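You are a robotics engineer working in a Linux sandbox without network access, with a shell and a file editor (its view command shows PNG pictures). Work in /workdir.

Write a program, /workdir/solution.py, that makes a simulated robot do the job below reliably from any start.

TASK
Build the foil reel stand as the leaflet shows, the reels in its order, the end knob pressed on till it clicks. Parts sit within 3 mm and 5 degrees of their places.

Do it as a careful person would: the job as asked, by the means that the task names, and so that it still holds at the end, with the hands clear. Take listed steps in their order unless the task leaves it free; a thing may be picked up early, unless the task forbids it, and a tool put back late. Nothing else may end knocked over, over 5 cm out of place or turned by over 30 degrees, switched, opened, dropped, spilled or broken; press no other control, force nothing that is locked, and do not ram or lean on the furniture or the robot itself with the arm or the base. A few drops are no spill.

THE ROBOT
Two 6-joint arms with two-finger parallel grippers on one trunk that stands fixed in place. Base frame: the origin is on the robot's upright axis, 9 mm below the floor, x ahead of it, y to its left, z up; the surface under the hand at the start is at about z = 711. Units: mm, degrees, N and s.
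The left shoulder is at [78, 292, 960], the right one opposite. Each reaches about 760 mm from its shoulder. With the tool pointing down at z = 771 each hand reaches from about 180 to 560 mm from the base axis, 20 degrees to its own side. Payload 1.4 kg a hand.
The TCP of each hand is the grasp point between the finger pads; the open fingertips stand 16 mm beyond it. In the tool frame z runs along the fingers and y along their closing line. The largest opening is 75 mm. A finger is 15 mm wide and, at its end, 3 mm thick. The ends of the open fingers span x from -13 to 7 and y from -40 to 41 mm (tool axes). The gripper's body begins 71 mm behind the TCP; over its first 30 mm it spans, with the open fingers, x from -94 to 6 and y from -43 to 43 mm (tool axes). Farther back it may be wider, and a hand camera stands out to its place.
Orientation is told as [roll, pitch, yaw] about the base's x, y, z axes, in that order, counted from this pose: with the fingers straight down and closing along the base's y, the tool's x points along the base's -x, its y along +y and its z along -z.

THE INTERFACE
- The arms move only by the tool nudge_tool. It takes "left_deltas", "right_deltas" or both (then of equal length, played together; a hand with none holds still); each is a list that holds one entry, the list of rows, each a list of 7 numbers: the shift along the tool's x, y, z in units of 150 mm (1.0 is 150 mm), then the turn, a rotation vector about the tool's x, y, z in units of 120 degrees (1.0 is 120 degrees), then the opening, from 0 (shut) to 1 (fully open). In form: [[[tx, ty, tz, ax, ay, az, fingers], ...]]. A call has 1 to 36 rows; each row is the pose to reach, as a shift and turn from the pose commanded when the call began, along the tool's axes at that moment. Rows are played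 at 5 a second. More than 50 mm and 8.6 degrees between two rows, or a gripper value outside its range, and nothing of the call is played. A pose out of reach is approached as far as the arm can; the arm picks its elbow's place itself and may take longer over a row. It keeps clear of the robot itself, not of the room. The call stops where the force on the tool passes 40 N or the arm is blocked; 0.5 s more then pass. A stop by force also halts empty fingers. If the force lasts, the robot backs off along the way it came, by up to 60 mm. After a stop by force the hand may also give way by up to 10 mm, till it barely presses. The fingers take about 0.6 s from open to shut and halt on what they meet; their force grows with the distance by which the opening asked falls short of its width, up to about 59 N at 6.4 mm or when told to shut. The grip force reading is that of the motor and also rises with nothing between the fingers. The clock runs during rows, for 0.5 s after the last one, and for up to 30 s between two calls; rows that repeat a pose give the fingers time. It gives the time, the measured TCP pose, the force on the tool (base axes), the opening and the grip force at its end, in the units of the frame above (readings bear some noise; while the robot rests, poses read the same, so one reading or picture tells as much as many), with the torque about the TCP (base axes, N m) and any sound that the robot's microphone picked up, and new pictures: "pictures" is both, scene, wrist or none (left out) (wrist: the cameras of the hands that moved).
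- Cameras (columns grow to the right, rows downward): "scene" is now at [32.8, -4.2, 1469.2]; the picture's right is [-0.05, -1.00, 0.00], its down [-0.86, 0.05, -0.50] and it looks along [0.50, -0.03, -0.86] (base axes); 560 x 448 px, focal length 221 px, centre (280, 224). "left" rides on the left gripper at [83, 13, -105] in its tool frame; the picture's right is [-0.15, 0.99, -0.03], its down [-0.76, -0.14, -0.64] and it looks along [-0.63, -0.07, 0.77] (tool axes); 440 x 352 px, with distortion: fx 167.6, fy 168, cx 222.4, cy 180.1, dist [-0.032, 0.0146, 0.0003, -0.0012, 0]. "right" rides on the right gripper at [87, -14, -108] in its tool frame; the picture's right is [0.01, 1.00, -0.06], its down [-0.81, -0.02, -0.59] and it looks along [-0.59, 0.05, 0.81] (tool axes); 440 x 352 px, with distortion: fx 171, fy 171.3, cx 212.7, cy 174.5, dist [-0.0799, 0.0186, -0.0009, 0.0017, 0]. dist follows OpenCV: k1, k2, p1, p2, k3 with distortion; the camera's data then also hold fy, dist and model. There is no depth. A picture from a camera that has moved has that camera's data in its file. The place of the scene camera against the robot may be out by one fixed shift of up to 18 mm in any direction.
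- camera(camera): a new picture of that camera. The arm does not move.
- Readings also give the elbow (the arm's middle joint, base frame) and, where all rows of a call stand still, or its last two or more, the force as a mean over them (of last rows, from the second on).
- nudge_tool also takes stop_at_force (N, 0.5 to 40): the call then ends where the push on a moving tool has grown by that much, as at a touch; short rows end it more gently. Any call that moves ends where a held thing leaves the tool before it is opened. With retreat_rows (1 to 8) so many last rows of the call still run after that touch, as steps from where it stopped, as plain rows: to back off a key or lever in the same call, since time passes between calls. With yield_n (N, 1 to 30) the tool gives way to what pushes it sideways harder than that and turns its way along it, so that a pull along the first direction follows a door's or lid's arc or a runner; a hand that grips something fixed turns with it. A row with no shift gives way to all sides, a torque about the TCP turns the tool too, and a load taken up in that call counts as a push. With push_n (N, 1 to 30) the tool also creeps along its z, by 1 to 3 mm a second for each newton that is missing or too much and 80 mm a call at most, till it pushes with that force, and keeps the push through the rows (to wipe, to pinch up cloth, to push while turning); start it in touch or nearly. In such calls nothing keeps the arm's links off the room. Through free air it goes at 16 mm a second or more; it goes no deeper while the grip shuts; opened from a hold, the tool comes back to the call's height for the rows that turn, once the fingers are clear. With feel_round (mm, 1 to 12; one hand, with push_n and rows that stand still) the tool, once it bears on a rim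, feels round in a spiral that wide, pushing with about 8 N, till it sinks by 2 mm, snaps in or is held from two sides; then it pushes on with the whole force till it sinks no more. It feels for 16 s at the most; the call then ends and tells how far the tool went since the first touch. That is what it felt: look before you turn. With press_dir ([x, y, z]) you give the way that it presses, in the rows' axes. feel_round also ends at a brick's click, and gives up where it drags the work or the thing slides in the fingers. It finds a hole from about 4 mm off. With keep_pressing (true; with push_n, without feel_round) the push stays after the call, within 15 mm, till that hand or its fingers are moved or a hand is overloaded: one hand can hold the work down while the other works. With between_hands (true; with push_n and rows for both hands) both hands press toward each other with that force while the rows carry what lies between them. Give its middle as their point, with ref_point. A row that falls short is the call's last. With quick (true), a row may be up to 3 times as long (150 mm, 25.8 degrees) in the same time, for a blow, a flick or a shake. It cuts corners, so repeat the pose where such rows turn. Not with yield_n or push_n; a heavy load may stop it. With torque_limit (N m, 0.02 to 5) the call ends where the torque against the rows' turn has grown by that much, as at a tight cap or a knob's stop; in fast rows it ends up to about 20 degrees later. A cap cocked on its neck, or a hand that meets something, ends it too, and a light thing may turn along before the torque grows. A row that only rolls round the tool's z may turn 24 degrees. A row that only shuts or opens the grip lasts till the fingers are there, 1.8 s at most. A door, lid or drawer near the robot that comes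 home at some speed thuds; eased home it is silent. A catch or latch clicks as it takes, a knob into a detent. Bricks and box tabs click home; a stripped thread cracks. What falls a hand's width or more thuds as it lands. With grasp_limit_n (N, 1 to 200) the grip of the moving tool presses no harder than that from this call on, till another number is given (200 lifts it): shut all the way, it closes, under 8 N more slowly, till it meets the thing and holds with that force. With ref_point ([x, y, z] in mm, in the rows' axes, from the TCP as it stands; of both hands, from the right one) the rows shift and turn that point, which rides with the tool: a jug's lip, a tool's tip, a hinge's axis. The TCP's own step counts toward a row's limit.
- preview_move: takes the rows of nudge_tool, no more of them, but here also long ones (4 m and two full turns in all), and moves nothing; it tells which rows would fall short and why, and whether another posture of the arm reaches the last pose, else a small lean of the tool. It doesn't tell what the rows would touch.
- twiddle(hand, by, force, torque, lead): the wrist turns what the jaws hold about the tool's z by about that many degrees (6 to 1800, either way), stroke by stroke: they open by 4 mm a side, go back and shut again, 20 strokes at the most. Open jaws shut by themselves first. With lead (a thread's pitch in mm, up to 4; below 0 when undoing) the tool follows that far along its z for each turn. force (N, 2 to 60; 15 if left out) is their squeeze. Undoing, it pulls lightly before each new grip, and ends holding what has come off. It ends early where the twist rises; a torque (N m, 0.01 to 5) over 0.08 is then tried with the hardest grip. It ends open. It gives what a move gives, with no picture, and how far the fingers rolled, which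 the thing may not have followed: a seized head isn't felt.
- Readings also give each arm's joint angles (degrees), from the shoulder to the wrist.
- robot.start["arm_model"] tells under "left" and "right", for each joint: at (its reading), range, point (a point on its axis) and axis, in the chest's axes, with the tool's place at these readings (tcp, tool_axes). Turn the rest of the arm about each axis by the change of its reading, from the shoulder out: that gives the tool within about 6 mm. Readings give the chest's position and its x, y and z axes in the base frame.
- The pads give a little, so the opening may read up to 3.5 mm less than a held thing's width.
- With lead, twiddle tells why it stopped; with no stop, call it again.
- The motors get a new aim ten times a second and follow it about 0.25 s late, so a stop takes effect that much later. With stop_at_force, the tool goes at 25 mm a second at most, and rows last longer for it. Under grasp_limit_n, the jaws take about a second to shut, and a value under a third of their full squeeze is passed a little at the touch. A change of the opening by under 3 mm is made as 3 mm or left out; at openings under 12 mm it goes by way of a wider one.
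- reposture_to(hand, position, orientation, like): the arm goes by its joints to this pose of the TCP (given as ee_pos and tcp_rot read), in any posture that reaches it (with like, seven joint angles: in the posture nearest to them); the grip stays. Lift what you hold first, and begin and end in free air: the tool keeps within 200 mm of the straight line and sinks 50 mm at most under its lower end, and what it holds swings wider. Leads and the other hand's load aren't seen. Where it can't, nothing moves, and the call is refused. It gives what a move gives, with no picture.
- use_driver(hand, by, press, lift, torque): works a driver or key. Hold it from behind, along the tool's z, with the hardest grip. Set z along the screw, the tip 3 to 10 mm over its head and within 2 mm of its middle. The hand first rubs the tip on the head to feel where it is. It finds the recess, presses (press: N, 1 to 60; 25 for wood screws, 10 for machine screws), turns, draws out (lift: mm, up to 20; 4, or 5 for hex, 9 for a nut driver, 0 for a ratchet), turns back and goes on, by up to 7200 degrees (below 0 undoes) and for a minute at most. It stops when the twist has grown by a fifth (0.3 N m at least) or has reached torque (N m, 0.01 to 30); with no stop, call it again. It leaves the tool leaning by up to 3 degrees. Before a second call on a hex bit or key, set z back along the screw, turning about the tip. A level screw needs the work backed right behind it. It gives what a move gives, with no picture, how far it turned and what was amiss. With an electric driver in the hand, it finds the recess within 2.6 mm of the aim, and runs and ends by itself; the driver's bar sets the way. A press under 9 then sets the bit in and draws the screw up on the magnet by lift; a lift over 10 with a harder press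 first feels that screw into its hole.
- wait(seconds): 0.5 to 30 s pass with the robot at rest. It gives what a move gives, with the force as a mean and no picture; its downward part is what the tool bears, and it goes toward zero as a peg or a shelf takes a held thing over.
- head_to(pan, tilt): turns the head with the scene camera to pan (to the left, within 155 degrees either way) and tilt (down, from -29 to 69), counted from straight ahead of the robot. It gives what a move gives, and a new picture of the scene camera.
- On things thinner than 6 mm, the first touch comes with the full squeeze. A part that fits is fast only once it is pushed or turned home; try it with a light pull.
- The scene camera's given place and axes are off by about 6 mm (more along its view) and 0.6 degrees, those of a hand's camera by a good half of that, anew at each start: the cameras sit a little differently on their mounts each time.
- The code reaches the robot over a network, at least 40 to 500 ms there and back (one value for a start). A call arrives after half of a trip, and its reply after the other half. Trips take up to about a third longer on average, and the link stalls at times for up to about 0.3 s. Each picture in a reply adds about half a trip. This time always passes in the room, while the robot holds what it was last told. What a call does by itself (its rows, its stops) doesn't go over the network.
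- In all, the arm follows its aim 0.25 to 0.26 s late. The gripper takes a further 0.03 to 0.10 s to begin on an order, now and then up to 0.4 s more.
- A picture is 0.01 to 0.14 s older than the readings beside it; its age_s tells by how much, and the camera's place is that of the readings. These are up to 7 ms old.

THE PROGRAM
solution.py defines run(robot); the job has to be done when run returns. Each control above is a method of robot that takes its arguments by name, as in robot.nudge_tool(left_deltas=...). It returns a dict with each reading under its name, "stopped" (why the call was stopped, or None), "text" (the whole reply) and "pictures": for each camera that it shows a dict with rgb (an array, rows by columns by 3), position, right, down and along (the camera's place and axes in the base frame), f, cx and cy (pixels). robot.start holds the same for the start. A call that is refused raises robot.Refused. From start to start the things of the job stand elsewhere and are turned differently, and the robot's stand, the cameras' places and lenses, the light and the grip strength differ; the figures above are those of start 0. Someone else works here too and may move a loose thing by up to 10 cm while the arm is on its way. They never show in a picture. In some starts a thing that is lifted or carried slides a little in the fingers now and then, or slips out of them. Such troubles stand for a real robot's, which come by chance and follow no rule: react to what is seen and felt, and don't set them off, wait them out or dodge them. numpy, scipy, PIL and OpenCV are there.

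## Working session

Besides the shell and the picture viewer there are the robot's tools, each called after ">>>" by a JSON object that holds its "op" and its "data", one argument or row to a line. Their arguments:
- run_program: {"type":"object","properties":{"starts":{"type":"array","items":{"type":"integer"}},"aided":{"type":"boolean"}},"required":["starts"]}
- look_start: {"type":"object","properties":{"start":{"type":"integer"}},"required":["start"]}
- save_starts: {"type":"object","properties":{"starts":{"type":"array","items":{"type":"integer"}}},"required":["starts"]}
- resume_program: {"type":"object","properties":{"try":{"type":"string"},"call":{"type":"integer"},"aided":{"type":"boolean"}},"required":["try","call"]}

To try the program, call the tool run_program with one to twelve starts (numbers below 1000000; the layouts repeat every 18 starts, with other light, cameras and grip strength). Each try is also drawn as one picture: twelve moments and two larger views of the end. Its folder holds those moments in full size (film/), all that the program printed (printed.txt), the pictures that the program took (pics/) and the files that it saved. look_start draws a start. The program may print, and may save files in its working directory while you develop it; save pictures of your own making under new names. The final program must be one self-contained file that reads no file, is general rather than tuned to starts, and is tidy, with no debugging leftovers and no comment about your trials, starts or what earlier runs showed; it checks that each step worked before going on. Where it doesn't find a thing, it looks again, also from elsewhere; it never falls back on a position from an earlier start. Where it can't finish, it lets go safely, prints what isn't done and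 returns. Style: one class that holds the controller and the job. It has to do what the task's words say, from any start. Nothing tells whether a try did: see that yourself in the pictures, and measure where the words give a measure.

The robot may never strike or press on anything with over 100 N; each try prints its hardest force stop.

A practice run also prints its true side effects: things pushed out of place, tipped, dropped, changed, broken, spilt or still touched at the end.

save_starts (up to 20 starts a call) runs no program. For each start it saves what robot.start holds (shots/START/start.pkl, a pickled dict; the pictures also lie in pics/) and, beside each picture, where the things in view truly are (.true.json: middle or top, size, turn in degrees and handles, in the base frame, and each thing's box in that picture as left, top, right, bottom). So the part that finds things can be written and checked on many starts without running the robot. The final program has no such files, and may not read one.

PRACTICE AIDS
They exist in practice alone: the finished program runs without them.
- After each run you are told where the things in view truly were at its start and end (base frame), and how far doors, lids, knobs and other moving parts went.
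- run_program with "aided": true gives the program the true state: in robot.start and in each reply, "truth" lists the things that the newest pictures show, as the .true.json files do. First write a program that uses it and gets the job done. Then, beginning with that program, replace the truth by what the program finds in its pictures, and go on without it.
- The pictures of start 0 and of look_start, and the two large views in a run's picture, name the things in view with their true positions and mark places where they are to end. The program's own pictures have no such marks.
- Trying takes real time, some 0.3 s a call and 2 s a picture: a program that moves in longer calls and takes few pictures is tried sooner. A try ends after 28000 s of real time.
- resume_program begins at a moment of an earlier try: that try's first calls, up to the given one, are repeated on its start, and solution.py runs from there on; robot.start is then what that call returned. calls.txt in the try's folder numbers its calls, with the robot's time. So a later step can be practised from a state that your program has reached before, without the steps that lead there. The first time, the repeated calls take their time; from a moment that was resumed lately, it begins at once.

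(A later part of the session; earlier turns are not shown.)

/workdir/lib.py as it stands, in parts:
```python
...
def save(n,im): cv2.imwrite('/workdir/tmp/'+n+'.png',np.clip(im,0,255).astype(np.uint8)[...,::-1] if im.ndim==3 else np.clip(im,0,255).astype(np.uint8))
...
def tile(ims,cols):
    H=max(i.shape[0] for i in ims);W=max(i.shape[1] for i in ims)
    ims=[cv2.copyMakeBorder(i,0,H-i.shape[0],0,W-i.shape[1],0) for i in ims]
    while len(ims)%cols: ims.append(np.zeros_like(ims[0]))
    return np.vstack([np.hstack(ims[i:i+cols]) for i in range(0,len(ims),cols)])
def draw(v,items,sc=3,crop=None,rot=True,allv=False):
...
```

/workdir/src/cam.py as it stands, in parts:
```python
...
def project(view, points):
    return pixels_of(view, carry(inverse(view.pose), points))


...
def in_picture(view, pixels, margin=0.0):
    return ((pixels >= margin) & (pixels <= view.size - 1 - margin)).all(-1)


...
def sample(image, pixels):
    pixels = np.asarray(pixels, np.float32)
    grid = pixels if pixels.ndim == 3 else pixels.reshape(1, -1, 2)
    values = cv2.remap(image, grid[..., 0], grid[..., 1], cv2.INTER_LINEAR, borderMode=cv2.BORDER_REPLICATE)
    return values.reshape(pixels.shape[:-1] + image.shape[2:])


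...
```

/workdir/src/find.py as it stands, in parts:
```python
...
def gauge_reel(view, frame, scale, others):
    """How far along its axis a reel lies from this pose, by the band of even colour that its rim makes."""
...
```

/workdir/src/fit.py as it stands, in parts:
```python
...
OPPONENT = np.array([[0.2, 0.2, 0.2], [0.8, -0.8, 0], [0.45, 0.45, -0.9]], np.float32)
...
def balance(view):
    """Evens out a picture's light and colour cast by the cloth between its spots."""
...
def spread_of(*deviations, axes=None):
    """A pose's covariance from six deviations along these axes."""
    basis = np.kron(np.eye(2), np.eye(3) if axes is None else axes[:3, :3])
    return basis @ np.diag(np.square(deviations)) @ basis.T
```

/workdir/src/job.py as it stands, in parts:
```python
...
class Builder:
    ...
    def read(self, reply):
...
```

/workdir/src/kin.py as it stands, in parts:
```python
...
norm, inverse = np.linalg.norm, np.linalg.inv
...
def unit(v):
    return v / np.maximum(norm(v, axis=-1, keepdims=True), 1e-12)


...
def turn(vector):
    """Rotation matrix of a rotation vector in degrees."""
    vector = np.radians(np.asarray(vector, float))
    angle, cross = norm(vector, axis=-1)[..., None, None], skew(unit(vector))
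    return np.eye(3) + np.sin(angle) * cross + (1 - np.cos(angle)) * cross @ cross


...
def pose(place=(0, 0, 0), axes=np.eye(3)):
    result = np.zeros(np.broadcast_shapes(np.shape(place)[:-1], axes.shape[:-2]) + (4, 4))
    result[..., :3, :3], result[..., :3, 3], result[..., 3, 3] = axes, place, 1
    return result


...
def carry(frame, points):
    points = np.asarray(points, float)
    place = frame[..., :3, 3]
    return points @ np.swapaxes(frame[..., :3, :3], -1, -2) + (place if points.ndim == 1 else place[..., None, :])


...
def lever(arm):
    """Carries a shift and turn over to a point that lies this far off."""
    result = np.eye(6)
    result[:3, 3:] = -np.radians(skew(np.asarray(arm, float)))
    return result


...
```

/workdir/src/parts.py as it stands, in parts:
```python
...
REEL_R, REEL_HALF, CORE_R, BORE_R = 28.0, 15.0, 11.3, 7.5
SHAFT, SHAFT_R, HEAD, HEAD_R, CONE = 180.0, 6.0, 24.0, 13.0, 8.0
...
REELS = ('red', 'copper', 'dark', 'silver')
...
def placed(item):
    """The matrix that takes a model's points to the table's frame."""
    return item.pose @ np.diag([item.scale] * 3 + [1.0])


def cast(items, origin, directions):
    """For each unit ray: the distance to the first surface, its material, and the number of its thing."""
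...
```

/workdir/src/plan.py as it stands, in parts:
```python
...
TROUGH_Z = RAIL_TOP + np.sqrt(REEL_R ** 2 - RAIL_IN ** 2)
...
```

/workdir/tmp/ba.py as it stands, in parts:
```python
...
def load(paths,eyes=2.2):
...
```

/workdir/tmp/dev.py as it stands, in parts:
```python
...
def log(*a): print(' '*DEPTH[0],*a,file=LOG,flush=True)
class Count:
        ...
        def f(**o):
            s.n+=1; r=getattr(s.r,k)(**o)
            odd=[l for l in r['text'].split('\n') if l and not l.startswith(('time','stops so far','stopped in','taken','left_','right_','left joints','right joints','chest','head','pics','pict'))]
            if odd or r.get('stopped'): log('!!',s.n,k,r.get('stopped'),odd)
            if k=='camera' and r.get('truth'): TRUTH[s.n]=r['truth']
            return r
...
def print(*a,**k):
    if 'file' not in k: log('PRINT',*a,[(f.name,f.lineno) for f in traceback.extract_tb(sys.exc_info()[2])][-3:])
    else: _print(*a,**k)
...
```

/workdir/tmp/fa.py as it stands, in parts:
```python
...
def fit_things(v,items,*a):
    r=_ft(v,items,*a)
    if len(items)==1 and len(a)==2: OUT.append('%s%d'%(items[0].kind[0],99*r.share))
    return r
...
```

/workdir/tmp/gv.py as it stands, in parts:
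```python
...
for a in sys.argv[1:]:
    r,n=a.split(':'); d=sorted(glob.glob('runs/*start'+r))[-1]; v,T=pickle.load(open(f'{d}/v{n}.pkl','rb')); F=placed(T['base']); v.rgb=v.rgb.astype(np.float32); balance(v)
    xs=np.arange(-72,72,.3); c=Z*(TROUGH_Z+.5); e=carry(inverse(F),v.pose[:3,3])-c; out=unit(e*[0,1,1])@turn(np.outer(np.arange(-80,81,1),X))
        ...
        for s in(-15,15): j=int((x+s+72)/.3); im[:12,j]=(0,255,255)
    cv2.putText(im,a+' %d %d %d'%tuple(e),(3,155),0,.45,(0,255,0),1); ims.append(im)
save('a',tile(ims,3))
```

View /workdir/tmp/a.png

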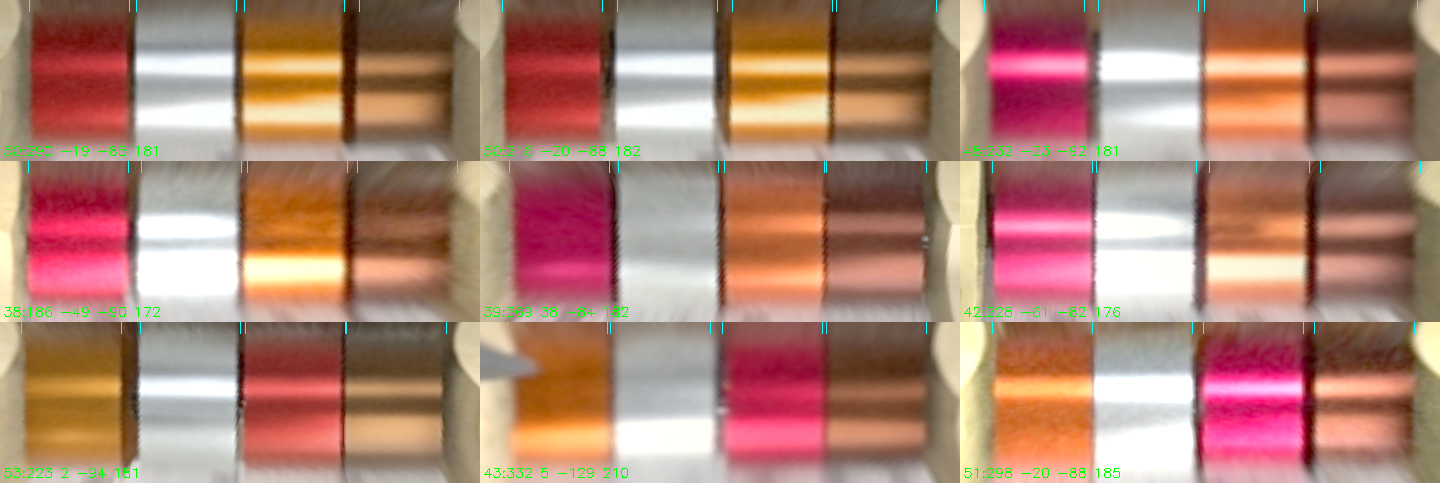

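```bash
cd /workdir && cat > tmp/gr.py <<'E'
exec(open("lib.py").read())
def prof(view, frame, scale, others):
    eye, xs = view.pose[:3, 3], np.arange(-28, 28.1, 0.25)
    outward = unit(carry(inverse(frame), eye) * [0, 1, 1]) @ turn(np.outer(np.arange(-50, 51, 5), X))
    points = carry(frame, scale * (xs[:, None, None] * X + REEL_R * outward))
    pixels, lines = project(view, points), (points - eye).reshape(-1, 3)
    seen = in_picture(view, pixels, 1) & (cast(others + view.hands, eye, unit(lines))[0] > norm(lines, axis=1) - 8).reshape(pixels.shape[:2])
    return sample(view.even, pixels),seen
D=[]
for d in sorted(glob.glob('runs/03[5-9]*')+glob.glob('runs/04*')):
    if not os.path.exists(d+'/truth.pkl'): continue
    TR=pickle.load(open(d+'/truth.pkl','rb'))
    for n in [int(l.split()[0]) for l in open(d+'/log.txt') if ' gauge ' in l][:9]:
        if n not in TR: continue
        v,T=pickle.load(open(f'{d}/v{n}.pkl','rb')); F=T['base'].pose; s=T['base'].scale; U={t['name'].split()[0]:np.array(t['centre']) for t in TR[n]}
        if not all(k in U for k in (*REELS,'reel')): continue
        tr=np.array(sorted(((U[k]-U['reel'])@F[:3,:3]).tolist() for k in REELS)); v.rgb=v.rgb.astype(np.float32); balance(v)
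        if abs(tr[:,1]).max()>5: continue
        for k in range(4):
            x=s*(30*k-45); a=(v,F@pose((x,0,s*(TROUGH_Z+.5))),s,[T['cheek 1'],T['cheek 2']]); D.append((d[-2:],n,k,(tr[k,0]-x)/s,gauge_reel(*a)/s,*prof(*a)))
pickle.dump(D,open('tmp/gd.pkl','wb'))
E
./py tmp/gr.py; cat > tmp/g2.py <<'E'
from lib import *
D=pickle.load(open('tmp/gd.pkl','rb')); K=np.array([d[2] for d in D]); TRU=np.array([d[3] for d in D])
def rep(name,e):
    e=np.array(e)-TRU; print(name,*['%.1f±%.2f(%.1f)'%(e[K==k].mean(),e[K==k].std(),abs(e[K==k]).max()) for k in range(4)],[(D[i][0],D[i][1],D[i][2]) for i in np.argsort(-abs(e))[:2]])
print(len(D)); rep('old',[d[4] for d in D])
def g(c,seen,lg,h,inn,pw,med):
    c=(np.sqrt(c) if lg else c)@OPPONENT.T; j=norm(c[2*h:]-c[:-2*h],axis=2); G=np.pad(np.median(j,1) if med else j.mean(1),h); i=np.arange(64,len(G)-64); fl=np.median(G)
    l=G[i-60]/(inn*G[i-50]+fl*3)**pw; r=G[i+60]/(inn*G[i+50]+fl*3)**pw
    return (i[(l*r).argmax()]-len(G)//2)/4
for lg,h,inn,med in product((0,1),(2,4),(0,1),(0,1)): rep((lg,h,inn,med),[g(d[5],d[6],lg,h,inn,1,med) for d in D])
E
./py tmp/g2.py
```

```text
340
old 0.1±0.68(2.4) -0.0±0.62(1.6) -0.1±0.69(1.8) -1.8±1.95(5.8) [('50', 273, 3), ('50', 290, 3)]
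(0, 2, 0, 0) 0.7±0.84(3.4) -0.0±0.64(1.6) -0.4±0.57(1.6) -1.2±1.48(5.8) [('50', 364, 3), ('50', 290, 3)]
(0, 2, 0, 1) 0.6±0.71(2.5) -0.0±0.64(1.6) -0.4±0.61(1.9) -1.7±1.77(5.8) [('50', 308, 3), ('50', 273, 3)]
(0, 2, 1, 0) 0.4±0.81(4.1) -0.0±0.63(1.6) -0.4±0.59(1.6) -1.0±1.59(5.6) [('50', 290, 3), ('50', 308, 3)]
(0, 2, 1, 1) 0.5±0.88(4.3) -0.0±0.64(1.6) -0.4±0.61(1.9) -1.6±2.11(6.2) [('46', 186, 3), ('50', 308, 3)]
(0, 4, 0, 0) 0.7±0.81(3.3) -0.0±0.64(1.6) -0.4±0.60(2.0) -1.6±1.77(5.8) [('27', 176, 3), ('50', 290, 3)]
(0, 4, 0, 1) 0.6±0.68(2.4) -0.0±0.66(1.6) -0.4±0.58(2.0) -2.2±1.87(5.9) [('51', 160, 3), ('50', 308, 3)]
(0, 4, 1, 0) 0.4±0.81(3.9) -0.0±0.64(1.6) -0.4±0.61(2.4) -1.0±1.65(5.6) [('50', 290, 3), ('50', 308, 3)]
(0, 4, 1, 1) 0.5±0.87(3.9) -0.0±0.64(1.6) -0.5±0.63(2.7) -1.8±2.14(6.2) [('46', 186, 3), ('50', 308, 3)]
(1, 2, 0, 0) 1.0±0.79(2.7) -0.0±0.64(1.6) -0.3±0.67(1.6) -0.9±0.90(3.2) [('38', 186, 3), ('38', 204, 3)]
(1, 2, 0, 1) 1.0±0.79(2.6) -0.0±0.64(1.6) -0.4±0.70(1.9) -0.8±0.89(3.2) [('38', 186, 3), ('26', 320, 0)]
(1, 2, 1, 0) 0.9±0.81(2.7) -0.0±0.64(1.6) -0.2±0.78(1.8) -0.7±0.82(2.7) [('38', 204, 3), ('31', 193, 0)]
(1, 2, 1, 1) 0.9±0.80(2.7) -0.0±0.63(1.4) -0.2±0.73(1.8) -0.7±0.80(2.5) [('31', 193, 0), ('26', 320, 0)]
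(1, 4, 0, 0) 1.1±0.84(2.9) -0.0±0.64(1.6) -0.4±0.68(1.8) -0.8±0.91(2.5) [('31', 193, 0), ('26', 320, 0)]
(1, 4, 0, 1) 1.0±0.83(2.9) -0.0±0.67(1.6) -0.4±0.68(2.0) -0.8±0.87(2.5) [('26', 320, 0), ('31', 169, 0)]
(1, 4, 1, 0) 1.0±0.82(2.9) -0.0±0.63(1.6) -0.3±0.83(2.0) -0.6±0.81(2.5) [('31', 193, 0), ('26', 320, 0)]
(1, 4, 1, 1) 1.0±0.87(3.2) -0.0±0.65(1.6) -0.3±0.86(2.1) -0.6±0.81(2.5) [('31', 193, 0), ('26', 320, 0)]
```

```bash
cd /workdir && cat >> tmp/g2.py <<'E'
def g2(c,seen,p1,p2,w):
    def G(p,med):
        o=(c/185)**p@OPPONENT.T; j=norm(o[4:]-o[:-4],axis=2); return np.pad(np.median(j,1) if med else j.mean(1),2)
    A=G(p1,1); i=np.arange(68,len(A)-68); fl=3*np.median(A)
    m=i[(A[i-60]/(A[i-50]+fl)*A[i+60]/(A[i+50]+fl)).argmax()]; B=G(p2,0); k=np.arange(-w,w+1)
    return (m+np.mean([k[B[m+s+k].argmax()] for s in(-60,60)])-len(A)//2)/4
for a in product((.3,.5),(.5,1,2),(3,5)): rep(a,[g2(d[5],d[6],*a) for d in D])
E
sed -i 's/^for lg,h/#&/' tmp/g2.py; ./py tmp/g2.py
```

```text
340
old 0.1±0.68(2.4) -0.0±0.62(1.6) -0.1±0.69(1.8) -1.8±1.95(5.8) [('50', 273, 3), ('50', 290, 3)]
(0.3, 0.5, 3) 1.1±0.82(3.0) -0.0±0.64(1.6) -0.1±0.72(1.7) -0.8±0.92(2.7) [('31', 193, 0), ('38', 204, 3)]
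(0.3, 0.5, 5) 1.1±0.81(3.0) -0.0±0.65(1.6) -0.2±0.77(2.3) -0.9±0.97(3.3) [('38', 204, 3), ('31', 193, 0)]
(0.3, 1, 3) 0.9±0.81(2.7) -0.0±0.64(1.6) -0.3±0.63(1.6) -0.7±0.80(2.3) [('31', 193, 0), ('31', 169, 0)]
(0.3, 1, 5) 1.0±0.85(2.9) -0.0±0.64(1.6) -0.5±0.65(2.0) -0.9±0.87(3.2) [('38', 204, 3), ('53', 176, 3)]
(0.3, 2, 3) 0.9±0.78(2.7) -0.0±0.63(1.6) -0.3±0.66(1.7) -0.7±0.75(2.4) [('31', 193, 0), ('48', 482, 0)]
(0.3, 2, 5) 0.9±0.84(2.7) -0.1±0.63(1.6) -0.4±0.62(1.7) -0.8±0.82(2.9) [('53', 176, 3), ('43', 185, 3)]
(0.5, 0.5, 3) 1.0±0.80(3.0) -0.0±0.64(1.6) -0.3±0.67(1.7) -0.8±0.88(2.7) [('31', 193, 0), ('38', 204, 3)]
(0.5, 0.5, 5) 1.1±0.80(3.0) -0.0±0.65(1.6) -0.4±0.72(2.3) -0.8±0.88(2.7) [('31', 193, 0), ('38', 204, 3)]
(0.5, 1, 3) 0.8±0.79(2.7) -0.0±0.64(1.6) -0.5±0.64(1.9) -0.7±0.76(2.3) [('31', 193, 0), ('26', 320, 0)]
(0.5, 1, 5) 0.9±0.84(2.9) -0.0±0.64(1.6) -0.6±0.62(2.2) -0.8±0.81(2.9) [('31', 193, 0), ('53', 176, 3)]
(0.5, 2, 3) 0.7±0.76(2.7) -0.0±0.63(1.6) -0.4±0.63(1.9) -0.6±0.75(2.4) [('31', 193, 0), ('43', 185, 3)]
(0.5, 2, 5) 0.7±0.82(2.7) -0.1±0.63(1.6) -0.6±0.61(2.1) -0.7±0.80(2.7) [('43', 185, 3), ('31', 193, 0)]
```

```bash
cd /workdir && ./lg 46 2000 | sed -n '/252 gauge/,/CK 337/p' | cut -c1-100 | awk '/offset/{printf "%s[%s %s %s] ",$1,substr($4,2),$5,$6;next} /slide/{next} {print}'; ./py tr.py 036_start46 252 340 spindle cheek
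```

```text
 252 gauge [-1.2 -0.9 0 0.9]
 255 fit spindle 0.84/156 0.83/155 [0.1 -1.3 0.1 0 0 0 ]
 260 settle [-1.3 -1.2 -0.6 -0.1 0.1 0.6] 4 ->0.5
 261 fingers right 0 23.0 59.8 [0.4 -0.4 0 ]
 266 fit base 0.86/170 0.88/163 [0 0.2 -0.2 0 0.1 0.2]
 266 fit spindle 0.79/94 0.77/96 0.76/94 0.67/89 0.67/89 [0.3 0.2 -0.8 -0.3 -0.5 0.4]
 267 fingers left 0 0.0 45.9 [1.3 -2.3 0.5]
 269 fit base 0.92/335 [-0.8 0.6 0 0 0 -0.2]
 271 bear left [0 0 0.] [0 0 12.] [-0.5 0.6 -1.1]
271[182.5 -1.3 2.1]  276 settle [0.1 -0.2 1.3 0 -0.3 0.3] 4 ->0.7
276[170.3 -0.2 -0.4] 277[5.2 -1.8 -0.2] 277[162.5 -1.8 -0.2] 278[12.8 -0.6 0.1] 278[162.3 -0.6 0.1] 279[12.3 0.9 -0.7] 279[161.5 0.9 -0.7] 280[12.6 1.1 -1.1] 280[161.1 1.1 -1.1] 281[12.4 1 -1.1] 281[160.5 1 -1.1] 282[8 5.1 -1.8] 282[155.5 5.1 -1.8] 283[12.1 4.7 0.5] 283[154.6 4.7 0.5]  284 bear right [8 0 -1.2] [ 0 0 -1.2] [2.1 1.1 0.2]
 285 look left 50 [-1.3 0.9 2.1 0 0.1 0.1]
 285 fit base 0.82/313 0.73/206 [-6.3 4.3 -0.7 0.1 0 3.2]
285[162.7 -11.6 1.5] 285[162.7 -11.6 1.5]  291 settle [-1 1 2.9 0.1 0.2 0 ] 5 ->1.2
291[170.6 0.4 -1] 292[5.2 -0.7 -0.7] 292[162.9 -0.7 -0.7] 293[12.5 -0.4 0.2] 293[162.4 -0.4 0.2] 294[12.5 -0.5 -0.3] 294[161.8 -0.5 -0.3] 295[12.2 -0.4 -0.3] 295[161 -0.4 -0.3] 296[12.4 -0.8 -0.6] 296[160.5 -0.8 -0.6] 297[7.3 9 2.4] 297[154.8 9 2.4] 298[12.5 9.2 2.8] 298[154.3 9.2 2.8]  299 bear right [8 0 -1.2] [ 0 0 -1.2] [1.6 0.7 0.7]
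 300 fit base 0.77/298 0.68/221 [-6.4 7.6 -0.2 0 0 4.9]
300[161.6 -17.9 3.5] 300[161.6 -17.9 3.5]  311 settle [43.9 -1.1 29.3 -1.9 -8.8 0.7] 10 ->2.7
311[169.7 -2 -0.5] 312[7 -31.6 -34.9] 312[163.7 -31.6 -34.9] 313[-6.4 -40.2 -12.7] 313[144.3 -40.2 -12.7] 314[-6 -34.1 -17.8] 314[125.3 -34.1 -17.8] 315[-2.3 -30.5 -16.9] 315[110.1 -30.5 -16.9] 316[-6.4 -29.9 -11.5] 316[90.6 -29.9 -11.5] 317[1.4 -31.7 -27] 317[79 -31.7 -27] 318[-3.7 -28.9 -10] 318[62.3 -28.9 -10] 319[4.2 -29.2 -18.5] 319[53.5 -29.2 -18.5] 320[-0.3 -29.2 -16.5] 320[40.2 -29.2 -16.5] 321[6.1 -29.5 -22] 321[33.2 -29.5 -22] 322[-0.6 -20.7 5.6] 322[19.6 -20.7 5.6] 323[5.7 -27.5 -18.3] 323[12.3 -27.5 -18.3] 324[8.5 -27.3 -14.7] 324[7.8 -27.3 -14.7] 325[4 -22.8 -1.4] 325[0 -22.8 -1.4] 326[4 -28.4 -16.9] 326[0 -28.4 -16.9] 327[2.3 -25.4 -7.8] 327[-1.7 -25.4 -7.8] 328[2.9 -25.2 -3.1] 328[-1.1 -25.2 -3.1] 329[-24.9 -32.9 5.3] 329[-28.9 -32.9 5.3]  330 bear right [6 0 -1.2] [ 0 0 -1.2] [ -7 -18 -17.1]
 331 fit base 0.55/231 0.59/225 [0.4 0.3 0.8 -0.1 0.1 0.8]
331[-37.1 -52.2 -12.4]  332 bear left [-0.1 0 12 ] [0 0 0.] [-0.1 -0.2 1.7]
 333 fingers left 3.0 4.0 0.0 [0 -4.2 2.1]
 335 fingers right 38.0 38.2 0.1 [-2.3 0.1 -0.9]
 337 fit base 0.82/388 0.82/386 [-0.8 1.2 0.2 0.1 -0.1 0.8]
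 337 fit spindle 0.00/7 0.00/7 0.00/7 0.00/7 None
 == CK 337 knob t 619.2
252 l None | cheek 1 -0.7,1.0,-0.3 t0 | cheek 2 1.0,-0.7,-0.0 t0 | spindle 1.2,5.3,0.8 t90
255 r None | cheek 1 -0.7,1.0,-0.3 t0 | cheek 2 1.0,-0.7,-0.0 t0 | spindle 2.5,5.4,0.8 t90
264 r spindle | cheek 1 -0.6,1.2,-0.4 t0 | cheek 2 1.1,-1.0,0.0 t0 | spindle -0.9,4.3,0.5 t89
266 l None | cheek 1 -0.6,1.2,-0.4 t0 | cheek 2 1.1,-1.0,0.0 t0 | spindle -0.9,4.3,0.5 t89
269 l None | cheek 1 -0.7,0.9,-0.3 t0 | cheek 2 1.1,-0.7,0.0 t0 | spindle -0.2,3.7,0.5 t89
285 l None | cheek 1 4.3,1.4,-1.3 t6 | cheek 2 0.0,-1.5,0.0 t0 | spindle -0.5,2.9,6.7 t93
300 l None | cheek 1 3.9,1.8,-0.3 t6 | cheek 2 0.5,-0.4,-0.0 t0 | spindle -1.3,3.7,8.7 t95
331 l None | cheek 1 2.2,-10,-6.4 t15 | cheek 2 -0.3,-0.1,0.1 t0 | spindle -1.0,1.8,5.1 t87
337 r None | cheek 1 5.0,-10,-6.3 t17 | cheek 2 0.8,-0.3,0.0 t0
340 l None | cheek 1 5.0,-10,-6.3 t17 | cheek 2 0.8,-0.3,0.0 t0
```

```bash
cd /workdir && cat > th <<'E'
#!/bin/bash
# threading trace
cd /workdir; for d in runs/$1*; do echo "${d#*start}: $(sed 's/\[/ /; s/\]//' $d/log.txt | awk '/offset spindle/{if($1==p&&!b)printf "%.0f ",$4; p=$1; s=1} /bear right/{printf "| "; b=1} /settle/{if(s)printf "(%s) ",substr($NF,3); b=0} /fit base/{if(s&&b)printf "B%.0f,%.0f ",$(NF-5),$(NF-4)} /CK.*knob/{exit}')"; done
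E
chmod +x th; ./th 035; ./th 036
```

```text
19: (0.7) 162 150 138 128 116 107 98 87 78 70 59 48 37 26 21 11 1 -0 -2 -3 | B-2,0 B0,-0 
22: (0.9) 173 172 172 172 171 171 | B-3,2 (1.2) 174 174 174 174 174 173 | B-0,0 (0.4) 167 153 141 128 116 105 95 85 74 63 53 44 33 26 18 10 4 4 4 4 3 3 | B-1,1 B-1,-1 
23: 
26: (0.7) 166 153 142 131 119 110 99 89 80 71 62 54 45 37 31 24 20 19 6 -0 -0 -0 -1 -3 | B-2,1 B2,-1 
27: (1.1) 168 156 143 131 120 110 99 90 80 70 62 51 41 32 25 22 9 1 0 -2 | B-0,1 B1,-0 
31: (1.0) 167 155 141 130 120 109 98 87 77 67 58 50 42 34 25 21 18 3 -0 -1 -2 | B-2,1 B1,-1 
38: (1.1) 167 154 141 130 120 111 100 90 82 72 64 56 49 42 34 27 23 23 7 1 2 -2 | B-1,1 B0,-0 
39: (1.1) 169 156 146 137 128 117 108 98 87 77 67 56 47 37 28 23 21 9 4 4 -2 | B-1,2 B1,-1 
41: 
42: (1.1) 167 154 144 142 142 142 141 140 | B-3,2 (2.6) 141 130 118 107 94 84 74 63 54 45 36 28 24 22 20 -3 | B-1,1 B1,0 
43: (1.1) 166 153 141 128 116 104 93 82 71 60 50 38 26 21 14 6 0 0 -2 | B-2,2 B1,-1 
46: (0.7) 162 162 162 161 160 156 155 | B-6,4 (1.2) 163 162 162 161 160 155 154 | B-6,8 (2.7) 164 144 125 110 91 79 62 54 40 33 20 12 8 -0 0 -2 -1 -29 | B0,0 B-1,1 
47: 
48: (0.9) 174 173 173 172 172 172 | B-1,1 (1.1) 173 173 173 173 173 173 | B-0,1 (0.4) 173 172 172 172 172 172 | B-1,0 (0.8) 173 172 173 172 172 172 | B-1,-0 (0.9) 173 173 173 173 173 173 | B-1,0 B-1,-1 B1,-0 (1.0) 173 173 173 173 173 173 | B-1,1 (0.8) 173 173 173 173 173 173 | B-1,0 (0.7) 169 155 143 132 121 112 103 94 85 76 67 56 48 41 33 26 23 9 -1 -1 -1 -4 | B-1,0 B0,-1 
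50: 
51: (1.2) 164 152 140 128 116 105 92 81 70 58 47 37 26 15 4 -1 -1 -1 -3 | B-2,0 B2,-0 
52: (0.7) 171 157 144 134 122 114 104 93 81 69 62 49 41 31 24 17 11 3 3 -2 | B-0,0 B-0,-0 
53: (1.1) 167 165 164 163 163 162 | B-3,4 (0.8) 167 166 166 165 162 161 | B-3,4 (1.3) 162 149 140 126 114 104 92 82 73 63 54 47 38 30 22 19 18 17 16 1 0 -0 -1 | B-2,2 B2,-1 
```

```bash
cd /workdir && for s in 035_start22 036_start48 036_start53 036_start46; do grep -E "fit spindle" runs/$s/log.txt | sed 's/  */ /g' | head -3 | tail -2; ls runs/$s/v*.pkl | sed 's/.*\/v//; s/.pkl//' | sort -n | awk -v n=$(grep "fit spindle" runs/$s/log.txt | sed -n 2p | awk '{print $1}') '$1>=n-4&&$1<=n+4' | tr '\n' ' '; echo; done; cat > tmp/sv.py <<'E'
from lib import *
ims=[]
for a in sys.argv[1:]:
    r,n=a.split(':'); d=sorted(glob.glob('runs/*start'+r))[-1]; v,T=pickle.load(open(f'{d}/v{n}.pkl','rb')); S=T['spindle']; sc=4
    im=draw(v,[S,T['cheek 1']],sc,rot=False); c=(project(v,carry(placed(S),-X*150))*sc).astype(int); c=np.clip(c,(245,180),np.array(im.shape[1::-1])-(245,180)); im=np.ascontiguousarray(im[c[1]-180:c[1]+180,c[0]-245:c[0]+245][::-1,::-1])
    cv2.putText(im,a+' %d %d %d'%tuple(carry(inverse(T['base'].pose),v.pose[:3,3])),(3,14),0,.5,(255,0,0),1); ims.append(im)
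save('a',tile(ims,3))
E
```

```text
 163 fit spindle 0.87/116 0.88/116 [-0.1 -0.9 1.6 0.2 -0. -0.4]
 222 fit spindle 0.50/47 0.85/47 [ 6.4 0.4 2.9 0. 0.6 -0.2]
161 163 166 
 278 fit spindle 0.78/132 0.79/130 0.79/131 0.80/131 0.79/134 [-0.7 -0.2 0.8 -0.1 -0.1 0.3]
 352 fit spindle 0.81/130 0.79/130 0.80/130 0.79/129 0.78/132 [-0.7 0.2 0.6 0.1 -1.6 -0.3]
276 278 281 
 254 fit spindle 0.77/129 0.76/129 0.77/129 0.42/124 0.43/128 [ 1.2 0.2 0.5 0.1 -0.1 -0.2]
 315 fit spindle 0.55/55 0.61/51 0.64/53 0.68/57 [ 4.1 0.2 8.8 -0. 0.3 0.1]
252 254 257 
 266 fit spindle 0.79/94 0.77/96 0.76/94 0.67/89 0.67/89 [ 0.3 0.2 -0.8 -0.3 -0.5 0.4]
 337 fit spindle 0.00/7 0.00/7 0.00/7 0.00/7 None
264 266 269 
```

```bash
cd /workdir && ./py tmp/sv.py 48:276 48:278 48:281 22:161 22:163 22:166 46:264 46:266 53:254
```

```text
(no output)
```

View /workdir/tmp/a.png

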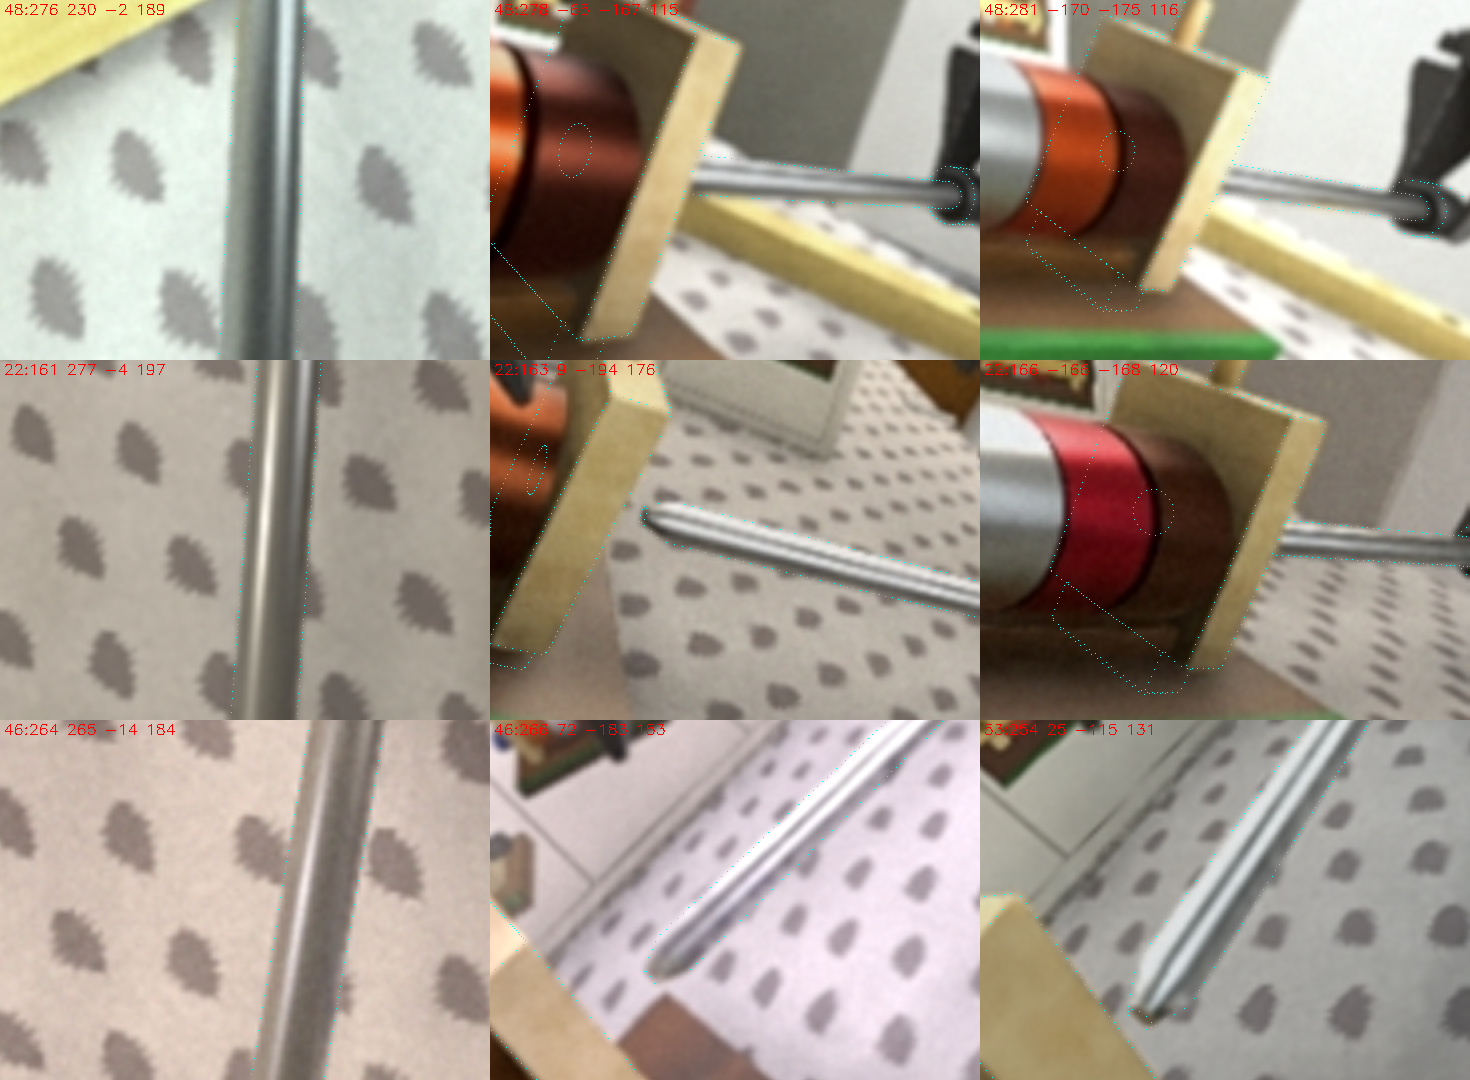

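```bash
cd /workdir && cat > tmp/t.py <<'E'
from lib import *
for d in sorted(glob.glob('runs/03[56]*')):
    out=[]; tm={int(l.split()[0]):float(l.split()[1]) for l in open(d+'/calls.txt')}; t0=None; rec=pickle.load(open(d+'/rec.pkl','rb')); ns=[r['n'] for r in rec if r['right'][5]=='spindle']
    if not ns: continue
    TR=pickle.load(open(d+'/truth.pkl','rb'))
    for n in range(ns[0],ns[-1]):
        if not os.path.exists(f'{d}/v{n}.pkl') or len(out)>(6 if d[-2:] in('48','22') else 2): continue
        v,T=pickle.load(open(f'{d}/v{n}.pkl','rb')); S=T['spindle']; v.rgb=v.rgb.astype(np.float32); balance(v); p0=S.pose; tip=lambda:carry(placed(S),-X*SHAFT); a=tip()
        U={t['name']:t for t in TR[n]}; dz=U['steel spindle']['centre'][2]-U['reel stand base']['centre'][2]+15*S.scale-carry(placed(S),-X*78)[2]
        L=lever(S.pose[:3,:3]@(-X*14)); f=fit_things([v],[S],[t for t in T.values() if t is not S],L@spread_of(.01,.3,.01,0,1.5,.2,axes=S.pose)@L.T)
        out.append('%s%.0fs %.1f,%.1f T%.1f'%(v.state.hand[0],tm[n]-tm[ns[0]],*((tip()-a)@T['base'].pose[:3,:3])[1:],2*dz))
    print(d[-2:],' | '.join(out))
E
./py tmp/t.py
```

```text
19 r6s 0.2,-3.1 T2.1 | l12s 0.2,2.6 T2.1 | l18s 0.0,2.7 T2.1
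22 r3s 0.1,-2.8 T-3.4 | l8s -0.1,0.1 T-3.4 | l13s -0.0,-0.3 T-3.4 | l34s 0.0,-2.6 T-3.8 | l48s 0.0,-1.9 T-3.4 | l83s 0.0,0.0 T-3.6
26 r2s 0.1,-1.3 T2.6 | l8s 0.2,-1.0 T2.6 | l14s 0.0,0.0 T2.5
27 r2s 0.3,-4.5 T-0.1 | l9s 0.1,-0.0 T-0.1 | l17s 0.0,0.0 T-0.1
31 r2s -0.0,-0.3 T-0.2 | l8s 0.1,-0.0 T-0.2 | l15s 0.0,0.0 T-0.2
38 r2s -0.1,2.3 T-0.4 | l8s 0.1,-0.1 T-0.4 | l14s 0.0,1.8 T-0.4
39 r3s -0.2,-5.3 T-1.0 | l7s -0.0,0.1 T-1.0 | l15s 0.0,0.0 T-1.2
42 r2s -0.1,-4.0 T1.2 | l8s 0.1,-0.0 T1.2 | l15s 0.0,0.0 T-0.8
43 r6s -0.1,-1.8 T0.2 | l11s 0.1,0.0 T0.2 | l18s 0.0,0.0 T0.2
46 r3s 0.4,-5.3 T-2.1 | l8s -0.1,0.1 T-2.1 | l14s -0.0,-1.5 T-2.1
48 r5s 0.2,-4.1 T0.0 | l12s 0.1,0.1 T0.0 | l18s 0.2,-1.0 T0.1 | l41s 0.0,-3.0 T-2.3 | l58s 0.0,-2.3 T-3.1 | l75s 0.1,-3.3 T-4.2 | l93s 0.1,-3.2 T-3.4
51 r3s 0.0,-3.3 T0.6 | l9s -0.1,0.1 T0.6 | l16s 0.0,0.6 T0.6
52 r6s 0.2,-1.7 T-2.7 | l11s 0.0,0.0 T-2.7 | l17s 0.1,-1.5 T-2.5
53 r3s 0.0,-0.9 T-0.8 | l9s -0.2,0.2 T-0.8 | l17s 0.0,0.0 T-0.8
```

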